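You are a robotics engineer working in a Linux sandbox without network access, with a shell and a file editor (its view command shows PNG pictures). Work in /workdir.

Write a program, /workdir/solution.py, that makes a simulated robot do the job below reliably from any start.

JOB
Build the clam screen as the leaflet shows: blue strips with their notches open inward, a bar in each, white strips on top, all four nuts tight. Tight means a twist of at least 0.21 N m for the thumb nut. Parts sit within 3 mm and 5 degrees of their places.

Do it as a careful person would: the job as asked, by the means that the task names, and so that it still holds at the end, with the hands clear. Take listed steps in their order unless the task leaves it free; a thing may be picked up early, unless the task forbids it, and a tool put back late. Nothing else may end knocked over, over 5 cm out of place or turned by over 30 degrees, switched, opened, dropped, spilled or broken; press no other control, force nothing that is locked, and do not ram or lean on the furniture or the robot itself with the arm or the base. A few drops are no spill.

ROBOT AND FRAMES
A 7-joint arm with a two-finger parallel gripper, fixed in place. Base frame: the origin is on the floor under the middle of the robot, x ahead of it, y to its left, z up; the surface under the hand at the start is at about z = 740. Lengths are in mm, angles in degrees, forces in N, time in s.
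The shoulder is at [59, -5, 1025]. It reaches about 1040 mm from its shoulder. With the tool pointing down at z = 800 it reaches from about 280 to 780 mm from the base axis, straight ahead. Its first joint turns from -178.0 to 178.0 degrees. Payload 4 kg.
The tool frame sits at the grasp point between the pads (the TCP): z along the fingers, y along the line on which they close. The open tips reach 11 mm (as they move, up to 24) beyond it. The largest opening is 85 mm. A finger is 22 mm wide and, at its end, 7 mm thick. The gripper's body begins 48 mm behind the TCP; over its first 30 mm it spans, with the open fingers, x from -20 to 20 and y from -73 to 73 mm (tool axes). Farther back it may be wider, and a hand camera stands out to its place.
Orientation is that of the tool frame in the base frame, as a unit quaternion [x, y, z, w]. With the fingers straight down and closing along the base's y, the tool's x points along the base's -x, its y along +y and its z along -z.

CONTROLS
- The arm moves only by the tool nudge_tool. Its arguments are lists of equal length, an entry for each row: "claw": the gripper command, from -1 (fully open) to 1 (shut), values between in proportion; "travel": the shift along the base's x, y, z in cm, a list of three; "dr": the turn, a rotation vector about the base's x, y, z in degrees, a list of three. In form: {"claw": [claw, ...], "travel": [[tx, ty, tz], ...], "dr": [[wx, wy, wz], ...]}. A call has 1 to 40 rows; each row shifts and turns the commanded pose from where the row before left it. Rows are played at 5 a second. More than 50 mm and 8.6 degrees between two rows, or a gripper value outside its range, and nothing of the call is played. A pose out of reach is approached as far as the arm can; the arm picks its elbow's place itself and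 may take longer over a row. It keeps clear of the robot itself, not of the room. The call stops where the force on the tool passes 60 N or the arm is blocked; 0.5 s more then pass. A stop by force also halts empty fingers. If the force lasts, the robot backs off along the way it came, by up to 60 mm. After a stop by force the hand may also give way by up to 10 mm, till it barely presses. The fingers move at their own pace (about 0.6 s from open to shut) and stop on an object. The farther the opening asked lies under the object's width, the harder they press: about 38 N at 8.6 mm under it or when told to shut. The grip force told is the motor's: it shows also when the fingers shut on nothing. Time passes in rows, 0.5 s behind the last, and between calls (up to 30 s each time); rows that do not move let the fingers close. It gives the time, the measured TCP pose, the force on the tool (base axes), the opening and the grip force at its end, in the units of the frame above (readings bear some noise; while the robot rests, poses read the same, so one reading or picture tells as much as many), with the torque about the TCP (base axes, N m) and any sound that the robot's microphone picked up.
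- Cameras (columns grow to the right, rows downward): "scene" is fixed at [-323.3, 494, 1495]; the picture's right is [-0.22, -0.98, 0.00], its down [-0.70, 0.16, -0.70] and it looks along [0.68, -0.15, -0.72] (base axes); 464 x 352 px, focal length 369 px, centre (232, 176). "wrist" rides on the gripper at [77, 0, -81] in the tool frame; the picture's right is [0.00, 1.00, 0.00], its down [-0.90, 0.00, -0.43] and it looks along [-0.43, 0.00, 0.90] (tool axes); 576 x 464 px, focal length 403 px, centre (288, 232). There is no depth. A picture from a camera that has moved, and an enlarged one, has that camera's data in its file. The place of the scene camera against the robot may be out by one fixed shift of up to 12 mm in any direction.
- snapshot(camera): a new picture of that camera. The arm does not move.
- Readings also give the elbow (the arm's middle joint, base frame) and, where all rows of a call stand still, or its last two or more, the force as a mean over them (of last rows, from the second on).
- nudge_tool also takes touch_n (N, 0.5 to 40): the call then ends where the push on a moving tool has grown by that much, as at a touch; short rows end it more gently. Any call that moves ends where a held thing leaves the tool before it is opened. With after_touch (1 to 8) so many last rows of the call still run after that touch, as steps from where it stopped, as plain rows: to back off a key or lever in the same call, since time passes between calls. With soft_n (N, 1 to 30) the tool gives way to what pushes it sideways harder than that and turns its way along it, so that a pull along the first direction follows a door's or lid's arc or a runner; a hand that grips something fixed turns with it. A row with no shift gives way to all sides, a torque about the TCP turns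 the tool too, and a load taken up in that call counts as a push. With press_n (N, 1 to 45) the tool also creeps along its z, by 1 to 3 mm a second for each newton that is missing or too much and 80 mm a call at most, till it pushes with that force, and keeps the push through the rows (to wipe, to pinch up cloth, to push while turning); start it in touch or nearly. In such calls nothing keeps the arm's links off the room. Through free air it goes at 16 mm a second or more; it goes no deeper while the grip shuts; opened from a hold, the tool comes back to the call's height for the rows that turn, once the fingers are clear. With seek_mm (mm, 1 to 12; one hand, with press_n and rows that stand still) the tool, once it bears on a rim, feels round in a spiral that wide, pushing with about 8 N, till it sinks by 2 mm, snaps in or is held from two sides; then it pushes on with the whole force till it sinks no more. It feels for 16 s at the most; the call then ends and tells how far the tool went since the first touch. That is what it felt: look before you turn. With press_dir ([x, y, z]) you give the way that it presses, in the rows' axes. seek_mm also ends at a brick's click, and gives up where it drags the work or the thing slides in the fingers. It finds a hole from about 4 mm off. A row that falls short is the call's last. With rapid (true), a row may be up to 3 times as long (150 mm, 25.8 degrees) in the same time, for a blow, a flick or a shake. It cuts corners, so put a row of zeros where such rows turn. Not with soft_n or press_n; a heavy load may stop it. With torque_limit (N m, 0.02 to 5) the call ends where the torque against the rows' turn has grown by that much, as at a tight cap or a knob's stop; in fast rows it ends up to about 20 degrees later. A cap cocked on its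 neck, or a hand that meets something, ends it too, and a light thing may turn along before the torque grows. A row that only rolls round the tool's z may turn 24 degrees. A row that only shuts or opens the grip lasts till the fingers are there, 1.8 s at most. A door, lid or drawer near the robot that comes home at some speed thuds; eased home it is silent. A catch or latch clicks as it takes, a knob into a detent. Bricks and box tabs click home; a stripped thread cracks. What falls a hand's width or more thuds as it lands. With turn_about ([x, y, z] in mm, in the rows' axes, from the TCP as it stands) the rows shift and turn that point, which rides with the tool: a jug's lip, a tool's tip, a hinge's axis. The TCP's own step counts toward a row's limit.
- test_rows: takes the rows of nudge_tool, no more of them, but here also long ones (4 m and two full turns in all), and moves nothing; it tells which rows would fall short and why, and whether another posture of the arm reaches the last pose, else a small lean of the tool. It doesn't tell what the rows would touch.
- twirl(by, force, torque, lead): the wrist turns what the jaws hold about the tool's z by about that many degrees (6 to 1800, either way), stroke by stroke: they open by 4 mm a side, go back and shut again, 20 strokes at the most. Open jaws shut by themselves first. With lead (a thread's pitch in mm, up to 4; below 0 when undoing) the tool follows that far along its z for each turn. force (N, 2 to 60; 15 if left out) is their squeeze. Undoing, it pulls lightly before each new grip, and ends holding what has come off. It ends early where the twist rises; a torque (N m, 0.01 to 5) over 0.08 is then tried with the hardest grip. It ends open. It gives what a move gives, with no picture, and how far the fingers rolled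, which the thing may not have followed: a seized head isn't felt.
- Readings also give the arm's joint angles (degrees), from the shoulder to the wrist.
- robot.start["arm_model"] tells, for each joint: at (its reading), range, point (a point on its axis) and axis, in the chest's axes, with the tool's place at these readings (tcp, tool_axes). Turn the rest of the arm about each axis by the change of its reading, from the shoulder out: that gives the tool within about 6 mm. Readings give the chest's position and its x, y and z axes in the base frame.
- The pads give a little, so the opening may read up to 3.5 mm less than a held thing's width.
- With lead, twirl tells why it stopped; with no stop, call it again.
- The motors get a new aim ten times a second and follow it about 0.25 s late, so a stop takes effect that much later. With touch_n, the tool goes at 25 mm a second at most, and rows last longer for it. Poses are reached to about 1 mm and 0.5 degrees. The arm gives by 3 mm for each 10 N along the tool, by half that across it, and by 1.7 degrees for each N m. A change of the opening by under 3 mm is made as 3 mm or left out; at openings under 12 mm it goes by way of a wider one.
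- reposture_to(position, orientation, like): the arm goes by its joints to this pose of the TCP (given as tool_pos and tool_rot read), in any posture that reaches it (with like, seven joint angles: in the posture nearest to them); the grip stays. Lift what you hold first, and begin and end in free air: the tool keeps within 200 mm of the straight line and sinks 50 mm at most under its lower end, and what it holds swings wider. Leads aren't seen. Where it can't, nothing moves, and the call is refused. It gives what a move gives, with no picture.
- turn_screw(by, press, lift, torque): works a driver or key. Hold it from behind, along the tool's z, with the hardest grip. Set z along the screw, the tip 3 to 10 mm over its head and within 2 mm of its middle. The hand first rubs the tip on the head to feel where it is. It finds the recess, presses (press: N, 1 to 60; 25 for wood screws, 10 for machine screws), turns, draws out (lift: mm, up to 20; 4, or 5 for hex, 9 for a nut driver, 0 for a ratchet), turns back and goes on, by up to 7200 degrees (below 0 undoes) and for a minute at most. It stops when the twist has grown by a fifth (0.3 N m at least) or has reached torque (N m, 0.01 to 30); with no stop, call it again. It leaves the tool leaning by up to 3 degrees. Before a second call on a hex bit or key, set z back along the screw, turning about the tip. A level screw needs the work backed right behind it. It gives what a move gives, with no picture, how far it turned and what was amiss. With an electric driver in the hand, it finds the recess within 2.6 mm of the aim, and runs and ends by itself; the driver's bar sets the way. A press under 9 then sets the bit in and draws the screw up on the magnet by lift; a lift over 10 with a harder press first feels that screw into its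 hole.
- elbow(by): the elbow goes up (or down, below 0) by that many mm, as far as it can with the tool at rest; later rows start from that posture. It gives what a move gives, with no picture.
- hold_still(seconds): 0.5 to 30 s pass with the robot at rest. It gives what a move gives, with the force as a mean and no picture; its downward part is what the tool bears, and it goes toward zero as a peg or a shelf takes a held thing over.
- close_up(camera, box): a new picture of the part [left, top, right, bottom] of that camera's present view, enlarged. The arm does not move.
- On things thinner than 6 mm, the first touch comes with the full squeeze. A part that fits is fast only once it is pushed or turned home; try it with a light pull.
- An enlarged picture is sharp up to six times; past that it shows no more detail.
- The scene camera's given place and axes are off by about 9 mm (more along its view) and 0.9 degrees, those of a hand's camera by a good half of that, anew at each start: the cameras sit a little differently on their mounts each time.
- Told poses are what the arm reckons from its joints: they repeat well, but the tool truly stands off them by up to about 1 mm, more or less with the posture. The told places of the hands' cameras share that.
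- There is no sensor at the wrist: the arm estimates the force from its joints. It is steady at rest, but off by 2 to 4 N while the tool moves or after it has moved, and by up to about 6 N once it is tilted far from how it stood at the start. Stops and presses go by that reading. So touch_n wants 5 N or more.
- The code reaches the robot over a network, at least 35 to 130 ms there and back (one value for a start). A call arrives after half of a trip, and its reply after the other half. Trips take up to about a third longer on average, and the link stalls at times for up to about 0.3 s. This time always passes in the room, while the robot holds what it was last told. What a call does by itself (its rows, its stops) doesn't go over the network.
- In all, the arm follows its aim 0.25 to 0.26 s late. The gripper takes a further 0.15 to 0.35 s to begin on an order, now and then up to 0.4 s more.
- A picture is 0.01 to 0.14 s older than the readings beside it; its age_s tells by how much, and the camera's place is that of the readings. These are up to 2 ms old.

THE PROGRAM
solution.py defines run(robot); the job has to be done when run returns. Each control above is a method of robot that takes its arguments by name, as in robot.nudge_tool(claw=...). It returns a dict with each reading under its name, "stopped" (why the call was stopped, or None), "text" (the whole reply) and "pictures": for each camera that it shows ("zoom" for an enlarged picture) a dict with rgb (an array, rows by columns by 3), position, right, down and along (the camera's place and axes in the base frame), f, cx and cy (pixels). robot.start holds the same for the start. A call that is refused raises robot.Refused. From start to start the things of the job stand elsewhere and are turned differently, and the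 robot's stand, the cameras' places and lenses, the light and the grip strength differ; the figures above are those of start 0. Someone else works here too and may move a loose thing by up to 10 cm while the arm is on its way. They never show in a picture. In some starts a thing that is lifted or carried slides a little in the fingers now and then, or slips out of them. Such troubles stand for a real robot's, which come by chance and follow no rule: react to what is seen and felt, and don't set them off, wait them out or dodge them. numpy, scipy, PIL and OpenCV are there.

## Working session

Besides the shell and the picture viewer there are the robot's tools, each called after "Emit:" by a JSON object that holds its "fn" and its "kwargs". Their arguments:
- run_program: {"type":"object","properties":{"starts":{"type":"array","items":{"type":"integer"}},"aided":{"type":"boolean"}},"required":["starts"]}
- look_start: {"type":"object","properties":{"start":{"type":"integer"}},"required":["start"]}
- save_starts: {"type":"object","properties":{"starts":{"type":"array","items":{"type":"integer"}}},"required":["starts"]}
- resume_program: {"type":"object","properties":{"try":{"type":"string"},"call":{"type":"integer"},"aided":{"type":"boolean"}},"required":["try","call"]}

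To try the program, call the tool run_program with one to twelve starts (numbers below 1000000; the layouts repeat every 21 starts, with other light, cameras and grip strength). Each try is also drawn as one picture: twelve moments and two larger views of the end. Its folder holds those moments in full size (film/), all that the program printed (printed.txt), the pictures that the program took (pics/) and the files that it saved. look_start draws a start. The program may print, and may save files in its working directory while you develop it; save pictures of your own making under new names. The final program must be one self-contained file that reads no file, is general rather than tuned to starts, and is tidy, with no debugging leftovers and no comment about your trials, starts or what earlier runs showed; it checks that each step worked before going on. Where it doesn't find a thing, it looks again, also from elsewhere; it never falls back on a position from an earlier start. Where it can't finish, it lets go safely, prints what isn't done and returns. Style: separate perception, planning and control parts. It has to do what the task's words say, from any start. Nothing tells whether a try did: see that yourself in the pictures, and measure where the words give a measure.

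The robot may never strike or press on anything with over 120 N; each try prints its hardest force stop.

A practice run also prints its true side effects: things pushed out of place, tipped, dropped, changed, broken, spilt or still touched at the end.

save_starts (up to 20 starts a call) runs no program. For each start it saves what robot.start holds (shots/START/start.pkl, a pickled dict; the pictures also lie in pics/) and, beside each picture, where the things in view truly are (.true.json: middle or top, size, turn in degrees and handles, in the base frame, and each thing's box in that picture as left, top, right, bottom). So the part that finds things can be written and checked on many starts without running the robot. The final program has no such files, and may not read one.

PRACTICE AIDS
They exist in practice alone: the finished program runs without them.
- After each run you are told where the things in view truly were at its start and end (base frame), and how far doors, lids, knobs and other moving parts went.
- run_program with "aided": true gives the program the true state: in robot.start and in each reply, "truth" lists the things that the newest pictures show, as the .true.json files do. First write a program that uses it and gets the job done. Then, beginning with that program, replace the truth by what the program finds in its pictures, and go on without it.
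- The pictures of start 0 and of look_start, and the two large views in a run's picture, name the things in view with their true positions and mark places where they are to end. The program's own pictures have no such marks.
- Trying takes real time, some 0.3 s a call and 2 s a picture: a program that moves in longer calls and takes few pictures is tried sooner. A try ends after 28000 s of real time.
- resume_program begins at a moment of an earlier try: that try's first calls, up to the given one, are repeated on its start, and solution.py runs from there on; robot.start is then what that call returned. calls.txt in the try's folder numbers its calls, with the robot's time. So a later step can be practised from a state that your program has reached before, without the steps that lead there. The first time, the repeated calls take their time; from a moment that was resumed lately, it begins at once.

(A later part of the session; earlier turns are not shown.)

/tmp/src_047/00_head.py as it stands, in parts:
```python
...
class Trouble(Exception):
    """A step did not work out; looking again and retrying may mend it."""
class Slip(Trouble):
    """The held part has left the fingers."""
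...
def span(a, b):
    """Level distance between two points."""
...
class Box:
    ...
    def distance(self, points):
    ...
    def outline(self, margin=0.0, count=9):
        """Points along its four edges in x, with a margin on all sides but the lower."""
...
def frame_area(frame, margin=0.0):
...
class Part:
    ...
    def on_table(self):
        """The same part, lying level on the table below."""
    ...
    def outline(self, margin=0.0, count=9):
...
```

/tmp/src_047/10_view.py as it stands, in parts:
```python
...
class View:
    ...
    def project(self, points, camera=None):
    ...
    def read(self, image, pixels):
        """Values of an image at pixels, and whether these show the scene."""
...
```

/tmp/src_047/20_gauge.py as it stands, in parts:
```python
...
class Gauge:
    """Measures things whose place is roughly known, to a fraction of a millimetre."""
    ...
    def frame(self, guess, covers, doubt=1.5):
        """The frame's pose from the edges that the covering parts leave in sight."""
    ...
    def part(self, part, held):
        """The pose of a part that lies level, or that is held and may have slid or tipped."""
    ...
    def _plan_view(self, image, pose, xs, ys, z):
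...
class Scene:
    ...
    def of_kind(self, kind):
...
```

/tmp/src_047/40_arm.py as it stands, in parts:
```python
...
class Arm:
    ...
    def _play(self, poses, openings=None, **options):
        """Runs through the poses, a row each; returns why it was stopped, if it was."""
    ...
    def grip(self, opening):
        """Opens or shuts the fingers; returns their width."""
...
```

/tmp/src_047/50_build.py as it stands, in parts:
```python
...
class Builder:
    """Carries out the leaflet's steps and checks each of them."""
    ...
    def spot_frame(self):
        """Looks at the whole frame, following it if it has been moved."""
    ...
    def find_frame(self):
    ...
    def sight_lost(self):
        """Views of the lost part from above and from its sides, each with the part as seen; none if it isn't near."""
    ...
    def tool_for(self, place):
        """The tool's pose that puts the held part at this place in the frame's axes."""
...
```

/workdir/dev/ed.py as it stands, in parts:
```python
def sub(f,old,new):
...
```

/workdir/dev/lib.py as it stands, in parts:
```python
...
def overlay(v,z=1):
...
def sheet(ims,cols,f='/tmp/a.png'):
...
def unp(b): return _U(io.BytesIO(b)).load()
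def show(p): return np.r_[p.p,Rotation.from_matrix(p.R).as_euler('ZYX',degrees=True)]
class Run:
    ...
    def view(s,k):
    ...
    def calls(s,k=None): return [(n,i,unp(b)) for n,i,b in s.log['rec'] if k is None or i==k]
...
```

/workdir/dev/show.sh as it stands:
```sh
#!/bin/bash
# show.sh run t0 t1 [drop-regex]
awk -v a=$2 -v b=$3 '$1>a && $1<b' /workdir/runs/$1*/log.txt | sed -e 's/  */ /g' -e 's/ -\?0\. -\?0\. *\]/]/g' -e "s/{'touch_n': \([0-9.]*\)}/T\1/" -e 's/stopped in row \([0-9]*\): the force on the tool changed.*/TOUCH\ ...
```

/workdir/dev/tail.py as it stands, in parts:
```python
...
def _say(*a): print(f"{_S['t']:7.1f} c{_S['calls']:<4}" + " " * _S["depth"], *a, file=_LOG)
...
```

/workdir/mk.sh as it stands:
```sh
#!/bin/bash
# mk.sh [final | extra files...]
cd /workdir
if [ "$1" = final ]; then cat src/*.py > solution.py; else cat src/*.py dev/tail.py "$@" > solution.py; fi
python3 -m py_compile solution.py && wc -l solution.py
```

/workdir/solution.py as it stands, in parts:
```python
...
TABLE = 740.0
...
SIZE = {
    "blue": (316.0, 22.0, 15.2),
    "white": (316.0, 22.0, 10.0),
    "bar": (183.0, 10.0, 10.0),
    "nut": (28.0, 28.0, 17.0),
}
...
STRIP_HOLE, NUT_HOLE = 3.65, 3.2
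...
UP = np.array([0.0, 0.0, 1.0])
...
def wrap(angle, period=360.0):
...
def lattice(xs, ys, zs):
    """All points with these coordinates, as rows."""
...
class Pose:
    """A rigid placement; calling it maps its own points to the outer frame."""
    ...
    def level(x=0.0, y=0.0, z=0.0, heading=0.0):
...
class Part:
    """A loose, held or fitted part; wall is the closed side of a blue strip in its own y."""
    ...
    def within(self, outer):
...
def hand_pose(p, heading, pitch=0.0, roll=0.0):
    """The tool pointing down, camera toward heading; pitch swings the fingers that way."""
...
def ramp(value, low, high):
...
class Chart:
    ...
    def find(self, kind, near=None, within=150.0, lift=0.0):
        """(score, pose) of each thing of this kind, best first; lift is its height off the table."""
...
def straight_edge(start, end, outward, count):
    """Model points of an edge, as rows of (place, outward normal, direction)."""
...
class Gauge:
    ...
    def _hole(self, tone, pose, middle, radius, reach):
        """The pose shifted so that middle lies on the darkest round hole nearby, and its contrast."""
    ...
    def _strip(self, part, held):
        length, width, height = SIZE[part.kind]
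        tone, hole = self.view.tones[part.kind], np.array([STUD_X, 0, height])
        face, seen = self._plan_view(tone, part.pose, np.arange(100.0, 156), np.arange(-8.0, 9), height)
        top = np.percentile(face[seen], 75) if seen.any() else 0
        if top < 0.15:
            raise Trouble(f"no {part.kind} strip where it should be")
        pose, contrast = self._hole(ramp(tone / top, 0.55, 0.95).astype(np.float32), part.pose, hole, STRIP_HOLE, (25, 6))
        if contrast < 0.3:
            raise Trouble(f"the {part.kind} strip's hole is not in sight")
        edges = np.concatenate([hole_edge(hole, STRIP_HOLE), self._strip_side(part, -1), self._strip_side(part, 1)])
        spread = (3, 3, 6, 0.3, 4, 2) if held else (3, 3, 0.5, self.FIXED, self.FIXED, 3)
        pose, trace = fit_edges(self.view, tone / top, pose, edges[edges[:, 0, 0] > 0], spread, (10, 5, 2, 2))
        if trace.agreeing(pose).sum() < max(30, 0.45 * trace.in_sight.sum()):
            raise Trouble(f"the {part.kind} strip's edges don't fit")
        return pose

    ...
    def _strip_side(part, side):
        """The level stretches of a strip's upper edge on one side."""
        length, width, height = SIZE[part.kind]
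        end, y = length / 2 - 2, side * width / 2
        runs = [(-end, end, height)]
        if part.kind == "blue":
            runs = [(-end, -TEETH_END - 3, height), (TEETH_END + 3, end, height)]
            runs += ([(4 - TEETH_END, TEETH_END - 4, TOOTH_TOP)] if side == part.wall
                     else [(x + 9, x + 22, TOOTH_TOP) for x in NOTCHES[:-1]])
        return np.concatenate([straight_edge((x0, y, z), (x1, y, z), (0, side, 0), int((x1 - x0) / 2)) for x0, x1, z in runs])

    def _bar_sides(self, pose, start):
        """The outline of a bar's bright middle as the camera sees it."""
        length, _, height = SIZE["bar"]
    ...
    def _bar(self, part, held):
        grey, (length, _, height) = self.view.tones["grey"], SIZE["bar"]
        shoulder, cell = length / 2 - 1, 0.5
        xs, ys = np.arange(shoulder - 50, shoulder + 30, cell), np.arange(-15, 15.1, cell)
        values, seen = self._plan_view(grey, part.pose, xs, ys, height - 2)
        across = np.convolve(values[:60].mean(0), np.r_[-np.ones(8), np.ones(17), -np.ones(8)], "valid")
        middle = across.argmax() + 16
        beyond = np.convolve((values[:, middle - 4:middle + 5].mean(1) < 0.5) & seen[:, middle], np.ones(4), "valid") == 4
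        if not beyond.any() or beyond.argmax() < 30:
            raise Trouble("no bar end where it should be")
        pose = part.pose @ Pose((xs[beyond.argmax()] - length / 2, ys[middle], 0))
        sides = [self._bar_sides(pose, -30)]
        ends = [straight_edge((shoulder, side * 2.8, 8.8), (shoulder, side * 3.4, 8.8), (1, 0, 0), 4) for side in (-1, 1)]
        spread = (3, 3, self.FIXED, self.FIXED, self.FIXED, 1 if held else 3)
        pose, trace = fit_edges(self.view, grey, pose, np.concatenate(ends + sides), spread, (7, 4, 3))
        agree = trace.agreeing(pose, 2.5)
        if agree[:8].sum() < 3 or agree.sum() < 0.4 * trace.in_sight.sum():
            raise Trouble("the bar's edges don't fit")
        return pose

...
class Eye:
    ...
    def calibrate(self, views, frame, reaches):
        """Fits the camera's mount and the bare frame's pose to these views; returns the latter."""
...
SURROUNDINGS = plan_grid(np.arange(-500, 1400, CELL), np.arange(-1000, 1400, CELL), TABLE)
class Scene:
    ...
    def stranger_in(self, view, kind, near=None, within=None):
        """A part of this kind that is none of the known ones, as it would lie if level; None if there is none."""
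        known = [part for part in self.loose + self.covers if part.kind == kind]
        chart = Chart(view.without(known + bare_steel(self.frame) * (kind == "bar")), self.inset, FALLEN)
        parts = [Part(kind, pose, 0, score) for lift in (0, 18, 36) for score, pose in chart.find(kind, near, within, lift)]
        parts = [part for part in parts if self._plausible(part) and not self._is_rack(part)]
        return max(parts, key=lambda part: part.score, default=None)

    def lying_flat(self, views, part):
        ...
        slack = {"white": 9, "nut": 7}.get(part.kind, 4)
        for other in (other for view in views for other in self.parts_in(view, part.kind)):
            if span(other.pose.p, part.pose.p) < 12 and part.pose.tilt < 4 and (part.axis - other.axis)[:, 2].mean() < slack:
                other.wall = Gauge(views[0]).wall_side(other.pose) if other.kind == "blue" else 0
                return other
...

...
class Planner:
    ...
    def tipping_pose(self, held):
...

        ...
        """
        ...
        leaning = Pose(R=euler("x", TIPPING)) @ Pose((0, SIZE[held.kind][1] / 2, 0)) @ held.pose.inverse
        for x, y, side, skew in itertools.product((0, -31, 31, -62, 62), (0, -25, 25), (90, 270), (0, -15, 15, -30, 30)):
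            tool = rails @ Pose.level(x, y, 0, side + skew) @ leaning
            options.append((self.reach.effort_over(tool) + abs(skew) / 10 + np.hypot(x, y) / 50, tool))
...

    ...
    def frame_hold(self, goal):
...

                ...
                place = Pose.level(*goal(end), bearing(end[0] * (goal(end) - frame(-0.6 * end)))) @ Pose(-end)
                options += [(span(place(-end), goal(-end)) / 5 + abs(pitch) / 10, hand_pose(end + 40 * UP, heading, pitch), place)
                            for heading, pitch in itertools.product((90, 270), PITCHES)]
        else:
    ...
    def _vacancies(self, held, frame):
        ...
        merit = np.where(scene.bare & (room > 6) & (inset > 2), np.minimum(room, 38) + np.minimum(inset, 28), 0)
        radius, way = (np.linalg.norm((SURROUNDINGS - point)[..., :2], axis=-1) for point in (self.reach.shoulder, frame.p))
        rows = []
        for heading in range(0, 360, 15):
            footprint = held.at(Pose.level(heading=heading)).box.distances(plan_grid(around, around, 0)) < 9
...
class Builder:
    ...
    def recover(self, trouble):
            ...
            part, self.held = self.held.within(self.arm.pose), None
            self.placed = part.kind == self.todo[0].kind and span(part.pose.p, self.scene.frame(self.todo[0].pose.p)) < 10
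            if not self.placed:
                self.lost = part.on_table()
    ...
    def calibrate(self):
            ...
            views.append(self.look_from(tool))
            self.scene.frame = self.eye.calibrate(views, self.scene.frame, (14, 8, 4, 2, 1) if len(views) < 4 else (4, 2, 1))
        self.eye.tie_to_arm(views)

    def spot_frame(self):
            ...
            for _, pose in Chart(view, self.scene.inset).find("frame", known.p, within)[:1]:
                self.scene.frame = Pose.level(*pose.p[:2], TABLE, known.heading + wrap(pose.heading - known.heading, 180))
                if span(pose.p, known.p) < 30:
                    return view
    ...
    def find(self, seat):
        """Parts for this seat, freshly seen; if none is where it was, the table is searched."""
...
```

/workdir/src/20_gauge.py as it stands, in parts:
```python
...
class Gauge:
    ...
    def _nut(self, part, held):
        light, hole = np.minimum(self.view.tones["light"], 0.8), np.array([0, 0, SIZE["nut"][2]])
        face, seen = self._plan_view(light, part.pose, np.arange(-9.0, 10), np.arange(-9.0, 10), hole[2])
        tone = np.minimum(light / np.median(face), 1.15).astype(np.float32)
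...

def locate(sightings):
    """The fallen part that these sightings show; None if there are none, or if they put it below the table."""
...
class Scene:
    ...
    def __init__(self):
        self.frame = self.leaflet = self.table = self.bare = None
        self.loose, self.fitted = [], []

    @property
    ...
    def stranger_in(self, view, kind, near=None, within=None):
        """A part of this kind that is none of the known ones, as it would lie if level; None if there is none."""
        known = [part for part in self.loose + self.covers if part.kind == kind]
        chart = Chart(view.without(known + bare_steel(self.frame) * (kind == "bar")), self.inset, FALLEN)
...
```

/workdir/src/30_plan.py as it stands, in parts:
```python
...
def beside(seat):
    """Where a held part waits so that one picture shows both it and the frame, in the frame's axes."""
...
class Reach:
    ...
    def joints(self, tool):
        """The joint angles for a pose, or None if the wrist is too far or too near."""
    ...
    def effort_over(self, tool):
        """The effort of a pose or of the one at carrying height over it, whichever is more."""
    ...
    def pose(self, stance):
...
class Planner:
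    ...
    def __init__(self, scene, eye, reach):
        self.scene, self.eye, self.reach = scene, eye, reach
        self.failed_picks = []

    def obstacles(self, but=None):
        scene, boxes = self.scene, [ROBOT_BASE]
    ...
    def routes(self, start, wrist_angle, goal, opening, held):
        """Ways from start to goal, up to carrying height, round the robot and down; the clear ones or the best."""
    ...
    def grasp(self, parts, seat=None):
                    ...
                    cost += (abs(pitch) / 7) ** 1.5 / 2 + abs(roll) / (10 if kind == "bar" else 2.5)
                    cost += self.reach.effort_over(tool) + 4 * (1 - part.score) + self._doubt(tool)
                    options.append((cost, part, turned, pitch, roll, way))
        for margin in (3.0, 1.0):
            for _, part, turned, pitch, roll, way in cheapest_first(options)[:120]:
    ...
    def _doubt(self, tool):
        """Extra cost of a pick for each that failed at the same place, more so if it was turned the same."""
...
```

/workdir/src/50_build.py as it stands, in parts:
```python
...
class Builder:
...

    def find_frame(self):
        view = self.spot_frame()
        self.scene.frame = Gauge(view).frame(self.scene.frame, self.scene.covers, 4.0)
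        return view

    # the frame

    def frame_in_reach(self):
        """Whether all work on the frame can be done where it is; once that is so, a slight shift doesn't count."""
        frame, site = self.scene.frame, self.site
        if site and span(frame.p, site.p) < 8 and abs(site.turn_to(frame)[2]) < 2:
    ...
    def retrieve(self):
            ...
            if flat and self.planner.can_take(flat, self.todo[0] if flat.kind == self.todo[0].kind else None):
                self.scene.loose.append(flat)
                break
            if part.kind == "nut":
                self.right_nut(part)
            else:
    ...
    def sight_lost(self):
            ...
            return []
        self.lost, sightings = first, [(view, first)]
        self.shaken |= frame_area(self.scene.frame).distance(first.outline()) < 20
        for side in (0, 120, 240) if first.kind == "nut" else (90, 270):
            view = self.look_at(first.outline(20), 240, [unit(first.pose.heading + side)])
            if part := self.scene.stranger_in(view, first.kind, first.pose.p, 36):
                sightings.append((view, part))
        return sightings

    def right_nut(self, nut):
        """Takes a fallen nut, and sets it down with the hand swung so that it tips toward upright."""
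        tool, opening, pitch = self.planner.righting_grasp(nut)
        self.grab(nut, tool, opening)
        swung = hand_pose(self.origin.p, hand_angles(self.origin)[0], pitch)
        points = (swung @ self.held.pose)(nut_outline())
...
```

```bash
cd /workdir && for r in 047_start134:1826 047_start138:1990; do echo == $r; awk -v a=${r#*:} '$1>a' runs/${r%:*}/log.txt | sed -e 's/  */ /g' | grep "stranger_in\|nut_lie\|TROUBLE\|> grab\|> set_down" | grep -v "stranger_in pic[0-9]* None" | cut -c1-130 | head -36; done
```

```text
== 047_start134:1826
 1826.8 c1150 !! TROUBLE fit pic264 test drop
 1863.9 c1192 = stranger_in pic278 nut[-75.71 749.97 740. 0. 0. 0. ]w0
 1863.9 c1192 = stranger_in pic278 nut[ 25.75 790.82 758. 0. 0. 0. ]w0
 1863.9 c1192 = stranger_in pic278 nut[121. 605.46 740. 0. 0. 0. ]w0
 1916.7 c1225 = stranger_in pic289 nut[-69.03 744.49 758. 0. 0. 0. ]w0
 1916.7 c1225 = stranger_in pic289 nut[942.59 514.4 776. 0. 0. 0. ]w0
 1916.7 c1225 = stranger_in pic289 nut[472.49 342.72 776. 0. 0. 0. ]w0
 1916.7 c1225 = stranger_in pic289 nut[125.79 603.3 740. 0. 0. 0. ]w0
 1916.7 c1225 = stranger_in pic289 nut[ 31.22 554.26 740. 0. 0. 0. ]w0
 1916.7 c1225 !! TROUBLE find pic289 a nut part lies askew
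 1949.2 c1231 = stranger_in pic291 nut[-76.78 748.24 740. 0. 0. 0. ]w0
 1952.2 c1234 = stranger_in pic292 nut[-78.28 746.24 740. 0. 0. 0. ]w0
 1956.1 c1237 = stranger_in pic293 nut[-76.03 746.49 740. 0. 0. 0. ]w0
 1961.9 c1241 = stranger_in pic294 nut[-75.78 748.24 740. 0. 0. 0. ]w0
 1961.9 c1241 = nut_lie [291, 292, 293, 294] [-76.87 747.6 745.46] [-75.17 745.9 746.5 ] tilt 0 0
 1961.9 c1241 > grab nut[-75.17 745.9 738. 0. 0. 0. ]w0 [-74.29 742.62 765.74 105. -15. 180. ] 44 
 1975.6 c1246 > set_down [387.65 504.07 740. 145.58 0. 0. ] 
 1987.5 c1253 = stranger_in pic295 nut[204.25 676. 776. 0. 0. 0. ]w0
 1990.5 c1256 = stranger_in pic296 nut[202.75 678.25 740. 0. 0. 0. ]w0
 1993.5 c1259 = stranger_in pic297 nut[212.75 673.25 758. 0. 0. 0. ]w0
 1996.8 c1262 = stranger_in pic298 nut[204.5 677.75 740. 0. 0. 0. ]w0
 1996.8 c1262 = nut_lie [295, 296, 297, 298] [203.42 677.42 745.51] [205.02 676.69 746.5 ] tilt 0 0
 1996.8 c1262 > grab nut[205.02 676.69 738. 0. 0. 0. ]w0 [205.02 676.69 763.65 75. 0. 180. ] 44 
 2007.0 c1265 !! TROUBLE grab pic298 missed the fallen nut part
 2012.9 c1271 = stranger_in pic300 nut[203.25 677.5 776. 0. 0. 0. ]w0
 2016.8 c1274 = stranger_in pic301 nut[194.25 646.75 740. 0. 0. 0. ]w0
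 2022.1 c1277 = stranger_in pic302 nut[204.75 678.5 740. 0. 0. 0. ]w0
 2026.0 c1280 = stranger_in pic303 nut[204.5 679.25 740. 0. 0. 0. ]w0
 2026.0 c1280 = nut_lie [300, 301, 302, 303] [200.91 671.32 734.45] [204.3 679.37 746.61] tilt 48 -60
 2026.0 c1280 > grab nut[201.14 684.84 740.93 -60. 48.01 0. ]w0 [ 206.84 674.97 765.74 120. -15. -180. ] 44 
 2036.2 c1283 !! TROUBLE grab pic303 missed the fallen nut part
 2042.3 c1289 = stranger_in pic305 nut[204.75 679.75 740. 0. 0. 0. ]w0
 2046.3 c1292 = stranger_in pic306 nut[194.75 648.75 740. 0. 0. 0. ]w0
 2051.4 c1295 = stranger_in pic307 nut[214.5 674.25 758. 0. 0. 0. ]w0
 2054.9 c1298 = stranger_in pic308 nut[206.25 679.5 740. 0. 0. 0. ]w0
 2054.9 c1298 = nut_lie [305, 306, 307, 308] [202.19 672.14 733.78] [205.87 678.48 746.78] tilt 0 0
== 047_start138:1990
 1992.2 c1246 = stranger_in pic297 nut[144.14 404.65 740. 0. 0. 0. ]w0
 1992.2 c1246 = stranger_in pic297 nut[196.83 642.67 740. 0. 0. 0. ]w0
 1992.2 c1246 = stranger_in pic297 nut[486.17 114.4 740. 0. 0. 0. ]w0
 1992.2 c1246 = stranger_in pic297 nut[590.21 255.85 740. 0. 0. 0. ]w0
 1992.2 c1246 = stranger_in pic297 nut[252.43 430.41 740. 0. 0. 0. ]w0
 1992.2 c1246 = stranger_in pic297 nut[ 93.79 617.83 740. 0. 0. 0. ]w0
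 1992.2 c1246 = stranger_in pic297 nut[249.57 430.43 740. 0. 0. 0. ]w0
 2047.8 c1280 = stranger_in pic308 nut[245.63 433.13 758. 0. 0. 0. ]w0
 2047.8 c1280 = stranger_in pic308 nut[203.81 637.22 758. 0. 0. 0. ]w0
 2047.8 c1280 = stranger_in pic308 nut[491.56 112.6 776. 0. 0. 0. ]w0
 2047.8 c1280 = stranger_in pic308 nut[272.97 409.84 776. 0. 0. 0. ]w0
 2047.8 c1280 = stranger_in pic308 nut[255.61 429.69 758. 0. 0. 0. ]w0
 2047.8 c1280 = stranger_in pic308 nut[249.1 430.33 740. 0. 0. 0. ]w0
 2047.8 c1280 !! TROUBLE find pic308 a nut part lies askew
 2080.2 c1286 = stranger_in pic310 nut[249.38 430.88 740. 0. 0. 0. ]w0
 2082.9 c1289 = stranger_in pic311 nut[248.38 430.63 740. 0. 0. 0. ]w0
 2086.3 c1292 = stranger_in pic312 nut[245.38 470.38 740. 0. 0. 0. ]w0
 2088.9 c1295 = stranger_in pic313 nut[245.63 430.88 740. 0. 0. 0. ]w0
 2088.9 c1295 = nut_lie [310, 311, 312, 313] [247.05 445.28 767.56] [252.85 433.7 747.56] tilt 48 180
 2088.9 c1295 > grab nut[259.16 433.7 741.88 180. 48.01 0. ]w0 [248.89 433.7 765.22 180. 10. 180. ] 44 
 2104.2 c1299 !! TROUBLE grab pic313 missed the fallen nut part
 2113.9 c1306 = stranger_in pic315 nut[144.38 399.63 740. 0. 0. 0. ]w0
 2119.8 c1309 = stranger_in pic316 nut[143.13 396.13 740. 0. 0. 0. ]w0
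 2124.0 c1312 = stranger_in pic317 nut[148.13 398.88 740. 0. 0. 0. ]w0
 2127.2 c1315 = stranger_in pic318 nut[146.88 396.38 740. 0. 0. 0. ]w0
 2127.2 c1315 = nut_lie [315, 316, 317, 318] [145.44 397.82 748.11] [146.21 399.35 746.5 ] tilt 48 60
 2127.2 c1315 > grab nut[143.05 393.88 740.81 60. 48.01 0. ]w0 [ 150.33 406.49 766.18 60. 30. -180. ] 44 
 2139.2 c1319 !! TROUBLE grab pic318 missed the fallen nut part
 2144.2 c1323 !! TROUBLE frame pic319 the frame is not where it was
 2145.7 c1326 !! TROUBLE frame pic320 the frame is not where it was
 2147.1 c1329 !! TROUBLE frame pic321 the frame is not where it was
 2148.8 c1332 !! TROUBLE frame pic322 the frame is not where it was
 2150.2 c1335 !! TROUBLE frame pic323 the frame is not where it was
 2151.7 c1338 !! TROUBLE frame pic324 the frame is not where it was
 2153.3 c1341 !! TROUBLE frame pic325 the frame is not where it was
 2155.2 c1344 !! TROUBLE frame pic326 the frame is not where it was
```

```bash
cd /workdir && cat > /tmp/v.py <<'E'
exec(open('/workdir/dev/lib.py').read())
r=Run('047_start134')
ims=[]
for k,p in ((291,(-76,747,748)),(293,(-76,747,748)),(295,(204,677,748)),(296,(204,677,748)),(298,(204,677,748)),(302,(204,677,748))):
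    v=r.view(k); x,y=v.project(np.array(p,float)).astype(int)
    im=np.pad(v.rgb.astype(np.uint8),((100,100),(100,100),(0,0)))[y+20:y+180,x+20:x+180]
    ims.append(cv2.resize(im,None,fx=2,fy=2,interpolation=cv2.INTER_CUBIC))
sheet(ims,3)
E
python3 /tmp/v.py; W=170 dev/show.sh 047_start134 1960 2010 | head -24
```

```text
 1961.9 . repos 0 {'position': [36.63547923142908, 734.3547766818434, 905.2901312862092], 'like': [89.40180347550825, 56.34718800673321, 0.0, 43.50889122396263, 6.2610804
 1961.9 = nut_lie [291, 292, 293, 294] [-76.87 747.6 745.46] [-75.17 745.9 746.5 ] tilt 0 0
 1961.9 = lying_flat pic294 None
 1961.9 > right_nut nut[-75.17 745.9 738. 0.]w0 
 1961.9 = righting_grasp pic294 [[-74.29 742.62 765.74 105. -15. 180. ],44,15]
 1961.9 > grab nut[-75.17 745.9 738. 0.]w0 [-74.29 742.62 765.74 105. -15. 180. ] 44 
 1967.5 . nudge 6 [-74.6, 741.8, 844.6] F [0.0, 0.6, 0.1] w 44.5 
 1972.1 . nudge 20 T8.0 [-74.5, 742.4, 765.0] F [0.4, 0.7, -0.2] w 44.5 
 1973.8 . nudge 1 [-75.3, 743.3, 768.3] F [0.2, 0.7, 3.2] w 12.0 
 1975.6 . nudge 6 [-75.0, 742.3, 794.2] F [-0.2, 1.1, -2.0] w 12.0 
 1975.6 > set_down [387.65 504.07 740. 145.58] 
 1975.6 = free_spot pic294 [220. 670. 740. 75.]
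 1980.2 . nudge 14 [219.3, 668.4, 799.8] F [0.5, 0.6, 3.6] w 13.7 
 1983.2 . nudge 11 T8.0 [218.4, 668.9, 778.3] F [-1.7, 3.1, 0.8] w 14.3 TOUCH11
 1984.4 . nudge 1 [219.4, 667.3, 778.5] F [0.0, 1.6, 1.5] w 44.0 
 1987.5 . nudge 12 [218.2, 613.0, 1141.5] F [-0.3, 0.9, -0.6] w 85.1 
 1990.5 . nudge 8 [89.2, 625.9, 930.2] F [-0.3, 0.6, -1.8] w 85.1 
 1993.5 . nudge 10 [243.1, 584.4, 951.2] F [-0.3, 1.6, -0.5] w 85.1 
 1996.8 . nudge 12 [306.7, 655.2, 947.6] F [-0.1, 0.3, 1.2] w 85.1 
 1996.8 = nut_lie [295, 296, 297, 298] [203.42 677.42 745.51] [205.02 676.69 746.5 ] tilt 0 0
 1996.8 = lying_flat pic298 None
 1996.8 > right_nut nut[205.02 676.69 738. 0.]w0 
 1996.8 = righting_grasp pic298 [[205.02 676.69 763.65 75. 0. 180. ],44,0]
 1996.8 > grab nut[205.02 676.69 738. 0.]w0 [205.02 676.69 763.65 75. 0. 180. ] 44 
```

View /tmp/a.png

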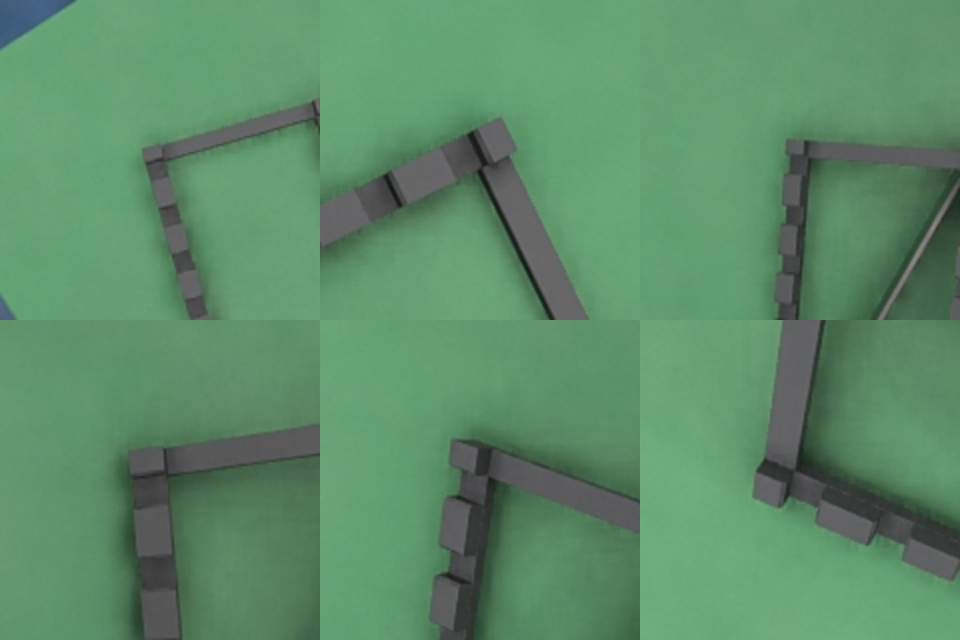

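```bash
cd /workdir && cat > /tmp/v.py <<'E'
exec(open('/workdir/dev/lib.py').read())
import os
rows=[]
for d in sorted(glob.glob('/workdir/runs/0[3-4]*')):
    if not os.path.exists(d+'/log.pkl'): continue
    try: r=Run(os.path.basename(d))
    except Exception as e: continue
    for n,i,b in r.log['rec']:
        if n=='lie2':
            try: (s,res),_=unp(b)
            except Exception as e: continue
            rows.append((os.path.basename(d),i,[round(p.score,2) for _,p in s],round(res.pose.tilt),res.pose.p.round()))
print(len(rows))
pickle.dump(rows,open('/tmp/nutrows.pkl','wb'))
for x in sorted(rows,key=lambda x:np.sort(x[2])[-1])[:48]: print(*x)
E
python3 /tmp/v.py
```

```text
30
047_start134 315 [0.64, 0.64, 0.63, 0.63] 48 [202. 689. 741.]
047_start134 320 [0.62, 0.65, 0.62, 0.63] 48 [203. 688. 741.]
047_start134 340 [0.65, 0.64, 0.61, 0.61] 0 [207. 679. 738.]
047_start134 295 [0.66, 0.64, 0.62, 0.64] 0 [205. 677. 738.]
047_start134 300 [0.65, 0.66, 0.61, 0.64] 48 [201. 685. 741.]
047_start134 305 [0.64, 0.66, 0.63, 0.61] 0 [206. 678. 738.]
047_start134 310 [0.63, 0.66, 0.64, 0.64] 0 [206. 680. 738.]
047_start134 325 [0.66, 0.66, 0.62, 0.64] 48 [204. 689. 741.]
047_start134 330 [0.66, 0.66, 0.62, 0.63] 0 [207. 682. 738.]
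047_start134 335 [0.67, 0.64, 0.64] 48 [210. 692. 741.]
047_start138 315 [0.66, 0.68, 0.64, 0.67] 48 [143. 394. 741.]
047_start134 291 [0.69, 0.65, 0.68, 0.64] 0 [-75. 746. 738.]
047_start138 310 [0.66, 0.71, 0.65, 0.67] 48 [259. 434. 742.]
047_start134 220 [0.72, 0.82, 0.74, 0.76] 90 [240. 451. 752.]
047_start134 251 [0.84, 0.81, 0.75, 0.65] 48 [305. 509. 770.]
047_start138 271 [0.7, 0.87, 0.79, 0.75] 90 [427. 508. 753.]
047_start134 215 [0.76, 0.89, 0.74, 0.72] 90 [240. 451. 753.]
047_start138 252 [0.71, 0.89, 0.76, 0.72] 90 [424. 505. 754.]
047_start138 233 [0.69, 0.9, 0.78, 0.72] 90 [424. 508. 753.]
047_start134 225 [0.74, 0.91, 0.75, 0.87] 48 [245. 449. 751.]
047_start138 229 [0.91, 0.96, 0.97, 0.93] 180 [244. 265. 757.]
047_start138 248 [0.94, 0.96, 0.94, 0.97] 180 [243. 214. 756.]
047_start138 267 [0.95, 0.95, 0.97, 0.97] 180 [404.  40. 757.]
047_start134 229 [0.96, 0.98, 0.96, 0.98] 0 [133. 563. 738.]
047_start138 237 [0.96, 0.98, 0.97, 0.98] 0 [431. 498. 739.]
047_start138 275 [0.96, 0.98, 0.97, 0.98] 0 [430. 502. 739.]
047_start138 279 [0.96, 0.98, 0.98, 0.97] 0 [500. 440. 739.]
047_start134 240 [0.95, 0.99, 0.92, 0.98] 0 [206. 581. 738.]
047_start134 255 [0.96, 0.97, 0.98, 0.99] 0 [272. 379. 738.]
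047_start138 256 [0.97, 0.98, 0.99, 0.98] 0 [538. 414. 739.]
```

```bash
cd /workdir && ls runs | wc -l; ls runs | head -3; cat > /tmp/v.py <<'E'
exec(open('/workdir/dev/lib.py').read())
r=Run('047_start138')
ims=[]
for k in (315,320):
    v=r.view(k)
    for n,i,(a,kw) in r.calls(k):
        if n=='frame':
            try: Gauge(v).frame(*a,**kw)
            except Trouble as e: print(e, show(a[0]))
    ims.append(overlay(v))
sheet(ims,2)
E
python3 /tmp/v.py; W=170 dev/show.sh 047_start138 2127 2146 | head -24
```

```text
127
002_start0
004_start0
005_start0
the frame is not where it was [409.23 294.95 740.   140.     0.     0.  ]
 2127.2 . nudge 12 [140.2, 433.5, 926.8] F [1.2, -1.5, 1.5] w 85.1 
 2127.2 = nut_lie [315, 316, 317, 318] [145.44 397.82 748.11] [146.21 399.35 746.5 ] tilt 48 60
 2127.2 = lying_flat pic318 None
 2127.2 > right_nut nut[143.05 393.88 740.81 60. 48.01 0. ]w0 
 2127.2 = righting_grasp pic318 [[ 150.33 406.49 766.18 60. 30. -180. ],44,15]
 2127.2 > grab nut[143.05 393.88 740.81 60. 48.01 0. ]w0 [ 150.33 406.49 766.18 60. 30. -180. ] 44 
 2133.0 . nudge 7 [149.6, 407.4, 845.6] F [1.1, -1.4, 1.4] w 44.5 
 2137.8 . nudge 20 T8.0 [149.3, 407.1, 769.4] F [1.2, -1.2, 2.6] w 44.5 TOUCH20
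 2139.2 . nudge 1 [151.3, 409.3, 773.6] F [2.4, 0.3, 9.6] w 0.0 
 2139.2 !! TROUBLE grab pic318 missed the fallen nut part
 2140.8 . nudge 1 [151.5, 409.7, 773.8] F [0.9, -1.3, 1.8] w 12.0 
 2144.2 . nudge 14 [420.1, 283.1, 1055.0] F [1.0, -0.5, 1.0] w 84.8 
 2144.2 !! TROUBLE frame pic319 the frame is not where it was
 2145.7 . nudge 3 [404.8, 298.0, 1077.7] F [1.3, -2.0, 1.2] w 84.8 
 2145.7 !! TROUBLE frame pic320 the frame is not where it was
```

View /tmp/a.png

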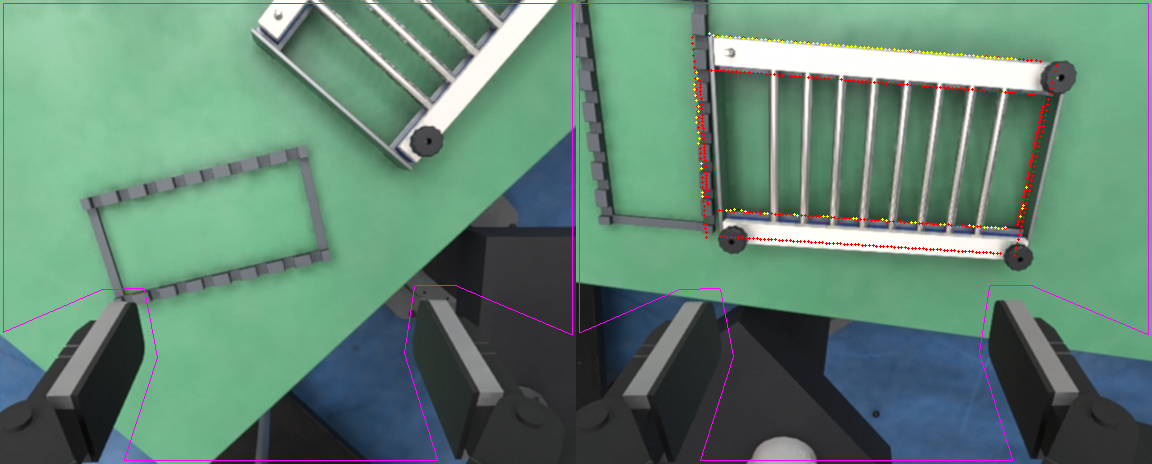

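```bash
cd /workdir && cat dev/ed.py && cat > /tmp/e.py <<'E'
exec(open('/workdir/dev/ed.py').read())
sub(G,'''def locate(sightings):''','''def is_decoy(sightings):
    """Whether these views show some other dark thing than a nut, such as a corner of the rack."""
    return sightings[0][1].kind == "nut" and max(part.score for _, part in sightings) < 0.76


def locate(sightings):''')
sub(G,'''        self.loose, self.fitted = [], []
''','''        self.loose, self.fitted, self.decoys = [], [], []
''')
sub(G,'''known = [part for part in self.loose + self.covers if part.kind == kind]''','''known = [part for part in self.loose + self.covers + self.decoys if part.kind == kind]''')
sub(B,'''        self.lost, sightings = first, [(view, first)]
        self.shaken |= frame_area(self.scene.frame).distance(first.outline()) < 20
        for side''','''        sightings = [(view, first)]
        for side''')
sub(B,'''                sightings.append((view, part))
        return sightings
''','''                sightings.append((view, part))
        if is_decoy(sightings):
            self.scene.decoys.append(first)
            return self.sight_lost()
        self.lost = first
        self.shaken |= frame_area(self.scene.frame).distance(first.outline()) < 20
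        return sightings
''')
sub(B,'''    def find_frame(self):
        view = self.spot_frame()
        self.scene.frame = Gauge(view).frame(self.scene.frame, self.scene.covers, 4.0)
        return view
''','''    def find_frame(self):
        """Measures the frame where it is spotted or, as things lying beside it can mislead, where it was."""
        known, view = self.scene.frame, self.spot_frame()
        for guess in [self.scene.frame] + [known] * (span(known.p, self.scene.frame.p) < 30):
            self.scene.frame = guess
            with contextlib.suppress(Trouble):
                self.scene.frame = Gauge(view).frame(guess, self.scene.covers, 4.0)
                return view
        raise Trouble("can't make out the frame's edges")
''')
sub(P,'''        self.failed_picks = []
''','''        self.failed_picks = []
        self.strays = []  # where fallen parts have been found; these are taken first
''')
sub(P,'''                    cost += self.reach.effort_over(tool) + 4 * (1 - part.score) + self._doubt(tool)
''','''                    cost += self.reach.effort_over(tool) + 4 * (1 - part.score) + self._doubt(tool)
                    cost -= 4 * any(span(part.pose.p, place) < 10 for place in self.strays)
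''')
sub(B,'''                self.scene.loose.append(flat)
                break
''','''                self.scene.loose.append(flat)
                self.planner.strays.append(flat.pose.p)
                break
''')
E
python3 /tmp/e.py && ./mk.sh final; awk 'length>120{print FILENAME": "FNR": "length}' src/*.py
```

```text
def sub(f,old,new):
    s=open(f).read(); assert old in s,(f,old[:70]); open(f,'w').write(s.replace(old,new))
def cut(f,a,b,new):
    s=open(f).read(); i=s.index(a); j=s.index(b,i) if b else len(s); open(f,'w').write(s[:i]+new+s[j:])
H,V,G,P,A,B=['/workdir/src/'+n+'.py' for n in ('00_head','10_view','20_gauge','30_plan','40_arm','50_build')]
T='/workdir/dev/tail.py'
2227 solution.py
src/20_gauge.py: 122: 122
src/20_gauge.py: 142: 126
src/20_gauge.py: 149: 131
src/20_gauge.py: 187: 122
src/20_gauge.py: 192: 122
src/20_gauge.py: 443: 124
src/20_gauge.py: 451: 125
src/30_plan.py: 362: 121
src/30_plan.py: 454: 130
src/30_plan.py: 486: 124
src/50_build.py: 47: 122
src/50_build.py: 107: 125
src/50_build.py: 117: 122
```

```bash
cd /workdir && cat > /tmp/e.py <<'E'
exec(open('/workdir/dev/ed.py').read())
sub(G,'''        pose, contrast = self._hole(ramp(tone / top, 0.55, 0.95).astype(np.float32), part.pose, hole, STRIP_HOLE, (25, 6))
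''','''        solid = ramp(tone / top, 0.55, 0.95).astype(np.float32)
        pose, contrast = self._hole(solid, part.pose, hole, STRIP_HOLE, (25, 6))
''')
sub(G,'''        length, width, height = SIZE[part.kind]
        tone, hole''','''        height = SIZE[part.kind][2]
        tone, hole''')
sub(G,'''        return np.concatenate([straight_edge((x0, y, z), (x1, y, z), (0, side, 0), int((x1 - x0) / 2)) for x0, x1, z in runs])
''','''        return np.concatenate([straight_edge((x0, y, z), (x1, y, z), (0, side, 0), int((x1 - x0) / 2))
                               for x0, x1, z in runs])
''')
sub(G,'''        return np.concatenate([
            straight_edge((start, *(4.2 * out + (0, height / 2))), (length / 2 - 4, *(4.2 * out + (0, height / 2))), (0, *out), 40)
            for out in np.array([(z, -y), (-z, y)]) / np.hypot(y, z)])
''','''        ends = lattice((start, length / 2 - 4), 0, height / 2)
        return np.concatenate([straight_edge(*(ends + 4.2 * out), out, 40)
                               for out in np.array([(0, z, -y), (0, -z, y)]) / np.hypot(y, z)])
''')
sub(G,'''        beyond = np.convolve((values[:, middle - 4:middle + 5].mean(1) < 0.5) & seen[:, middle], np.ones(4), "valid") == 4
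''','''        empty = (values[:, middle - 4:middle + 5].mean(1) < 0.5) & seen[:, middle]
        beyond = np.convolve(empty, np.ones(4), "valid") == 4
''')
sub(G,'''        ends = [straight_edge((shoulder, side * 2.8, 8.8), (shoulder, side * 3.4, 8.8), (1, 0, 0), 4) for side in (-1, 1)]
''','''        ends = [straight_edge((shoulder, side * 2.8, 8.8), (shoulder, side * 3.4, 8.8), (1, 0, 0), 4)
                for side in (-1, 1)]
''')
sub(G,'''        parts = [Part(kind, pose, 0, score) for lift in (0, 18, 36) for score, pose in chart.find(kind, near, within, lift)]
''','''        parts = [Part(kind, pose, 0, score) for lift in (0, 18, 36)
                 for score, pose in chart.find(kind, near, within, lift)]
''')
sub(G,'''            if span(other.pose.p, part.pose.p) < 12 and part.pose.tilt < 4 and (part.axis - other.axis)[:, 2].mean() < slack:
''','''            lift = (part.axis - other.axis)[:, 2].mean()
            if span(other.pose.p, part.pose.p) < 12 and part.pose.tilt < 4 and lift < slack:
''')
sub(P,'''        for x, y, side, skew in itertools.product((0, -31, 31, -62, 62), (0, -25, 25), (90, 270), (0, -15, 15, -30, 30)):
''','''        places = itertools.product((0, -31, 31, -62, 62), (0, -25, 25))
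        for (x, y), side, skew in itertools.product(places, (90, 270), (0, -15, 15, -30, 30)):
''')
sub(P,'''                options += [(span(place(-end), goal(-end)) / 5 + abs(pitch) / 10, hand_pose(end + 40 * UP, heading, pitch), place)
''','''                lag = span(place(-end), goal(-end))
                options += [(lag / 5 + abs(pitch) / 10, hand_pose(end + 40 * UP, heading, pitch), place)
''')
sub(P,'''        radius, way = (np.linalg.norm((SURROUNDINGS - point)[..., :2], axis=-1) for point in (self.reach.shoulder, frame.p))
''','''        radius, way = (np.linalg.norm((SURROUNDINGS - point)[..., :2], axis=-1)
                       for point in (self.reach.shoulder, frame.p))
''')
sub(B,'''            self.placed = part.kind == self.todo[0].kind and span(part.pose.p, self.scene.frame(self.todo[0].pose.p)) < 10
''','''            seat = self.todo[0].within(self.scene.frame)
            self.placed = part.kind == seat.kind and span(part.pose.p, seat.pose.p) < 10
''')
sub(B,'''            self.scene.frame = self.eye.calibrate(views, self.scene.frame, (14, 8, 4, 2, 1) if len(views) < 4 else (4, 2, 1))
''','''            reaches = (14, 8, 4, 2, 1) if len(views) < 4 else (4, 2, 1)
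            self.scene.frame = self.eye.calibrate(views, self.scene.frame, reaches)
''')
sub(B,'''                self.scene.frame = Pose.level(*pose.p[:2], TABLE, known.heading + wrap(pose.heading - known.heading, 180))
''','''                heading = known.heading + wrap(pose.heading - known.heading, 180)
                self.scene.frame = Pose.level(*pose.p[:2], TABLE, heading)
''')
E
python3 /tmp/e.py && ./mk.sh final; awk 'length>120{print FILENAME": "FNR": "length}' src/*.py
python3 - <<'E'
import ast,re,collections
s=open('/workdir/solution.py').read(); t=ast.parse(s)
words=collections.Counter(re.findall(r'[A-Za-z_]\w*',s))
names=set()
for n in ast.walk(t):
    if isinstance(n,(ast.FunctionDef,ast.ClassDef)): names.add(n.name)
    if isinstance(n,ast.Name) and isinstance(n.ctx,ast.Store): names.add(n.id)
    if isinstance(n,ast.Attribute) and isinstance(n.ctx,ast.Store): names.add(n.attr)
print([n for n in names if words[n]<2])
# unused locals / args
for f in ast.walk(t):
    if isinstance(f,ast.FunctionDef):
        st={n.id for n in ast.walk(f) if isinstance(n,ast.Name) and isinstance(n.ctx,ast.Store)}|{a.arg for a in f.args.args}
        ld={n.id for n in ast.walk(f) if isinstance(n,ast.Name) and isinstance(n.ctx,ast.Load)}
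        u=st-ld-{'_','self'}
        if u: print(f.name,u)
E
which pyflakes flake8 pycodestyle 2>/dev/null; cat /tmp/x8.py
```

```text
2239 solution.py
['run', '__call__', '__matmul__']
_nut {'seen'}

_lu = Builder.line_up; _DROP = dict(n=0, done=set())
_seats = seats
def seats(): return [s for s in _seats() if s.kind != "bar"]
def _line_up(self):
    key = len(self.todo)
    if key not in _DROP["done"] and self.held.kind != "blue":
        _DROP["done"].add(key); arm = self.arm; _DROP["n"] += 1
        route = next(self.planner.routes(arm.aim, arm.joints[6], self.tool_for(beside(self.seat)), arm.width, self.held))
        r = (5, 4, 3, 6, 4, 5, 6)[_DROP["n"] % 7]; route = (route + route[-1:] * 9)[:r + 1]
        arm._play(route, [0] * (r - 2) + [arm.width + 14] * 3); arm.grip(0); _say("EXP drop", self.held.kind, r)
        raise Slip("test drop")
    _lu(self)
Builder.line_up = _line_up
```

```bash
cd /workdir && cat > /tmp/e.py <<'E'
exec(open('/workdir/dev/ed.py').read())
sub(G,'''        face, seen = self._plan_view(light, part.pose, np.arange(-9.0, 10)''','''        face, _ = self._plan_view(light, part.pose, np.arange(-9.0, 10)''')
E
python3 /tmp/e.py; cat > /tmp/x15.py <<'E'

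_lu = Builder.line_up; _DROP = dict(n=2, done=set())
def _line_up(self):
    key = len(self.todo)
    if "rack" not in _DROP: _DROP["rack"] = np.mean([b.pose.p for b in self.scene.of_kind("bar")], 0)
    if key not in _DROP["done"] and self.held.kind in ("bar", "nut") and key not in (2, 1):
        _DROP["done"].add(key); arm = self.arm; _DROP["n"] += 1
        route = next(self.planner.routes(arm.aim, arm.joints[6], self.tool_for(beside(self.seat)), arm.width, self.held))
        r = (5, 6, 4, 7, 5, 3, 6)[_DROP["n"] % 7]; route = (route + route[-1:] * 9)[:r + 1]
        arm._play(route, [0] * (r - 2) + [arm.width + 14] * 3); arm.grip(0); _say("EXP drop", self.held.kind, r)
        raise Slip("test drop")
    _lu(self)
Builder.line_up = _line_up
def _tighten(self, seat):
    if len(self.todo) == 2:
        self.lost = Part("nut", Pose(_DROP["rack"])).on_table(); _say("EXP phantom", self.lost.pose.p)
Builder.tighten = _tighten
E
./mk.sh /tmp/x15.py; cp -r src /tmp/src_048
```

```text
2358 solution.py
```

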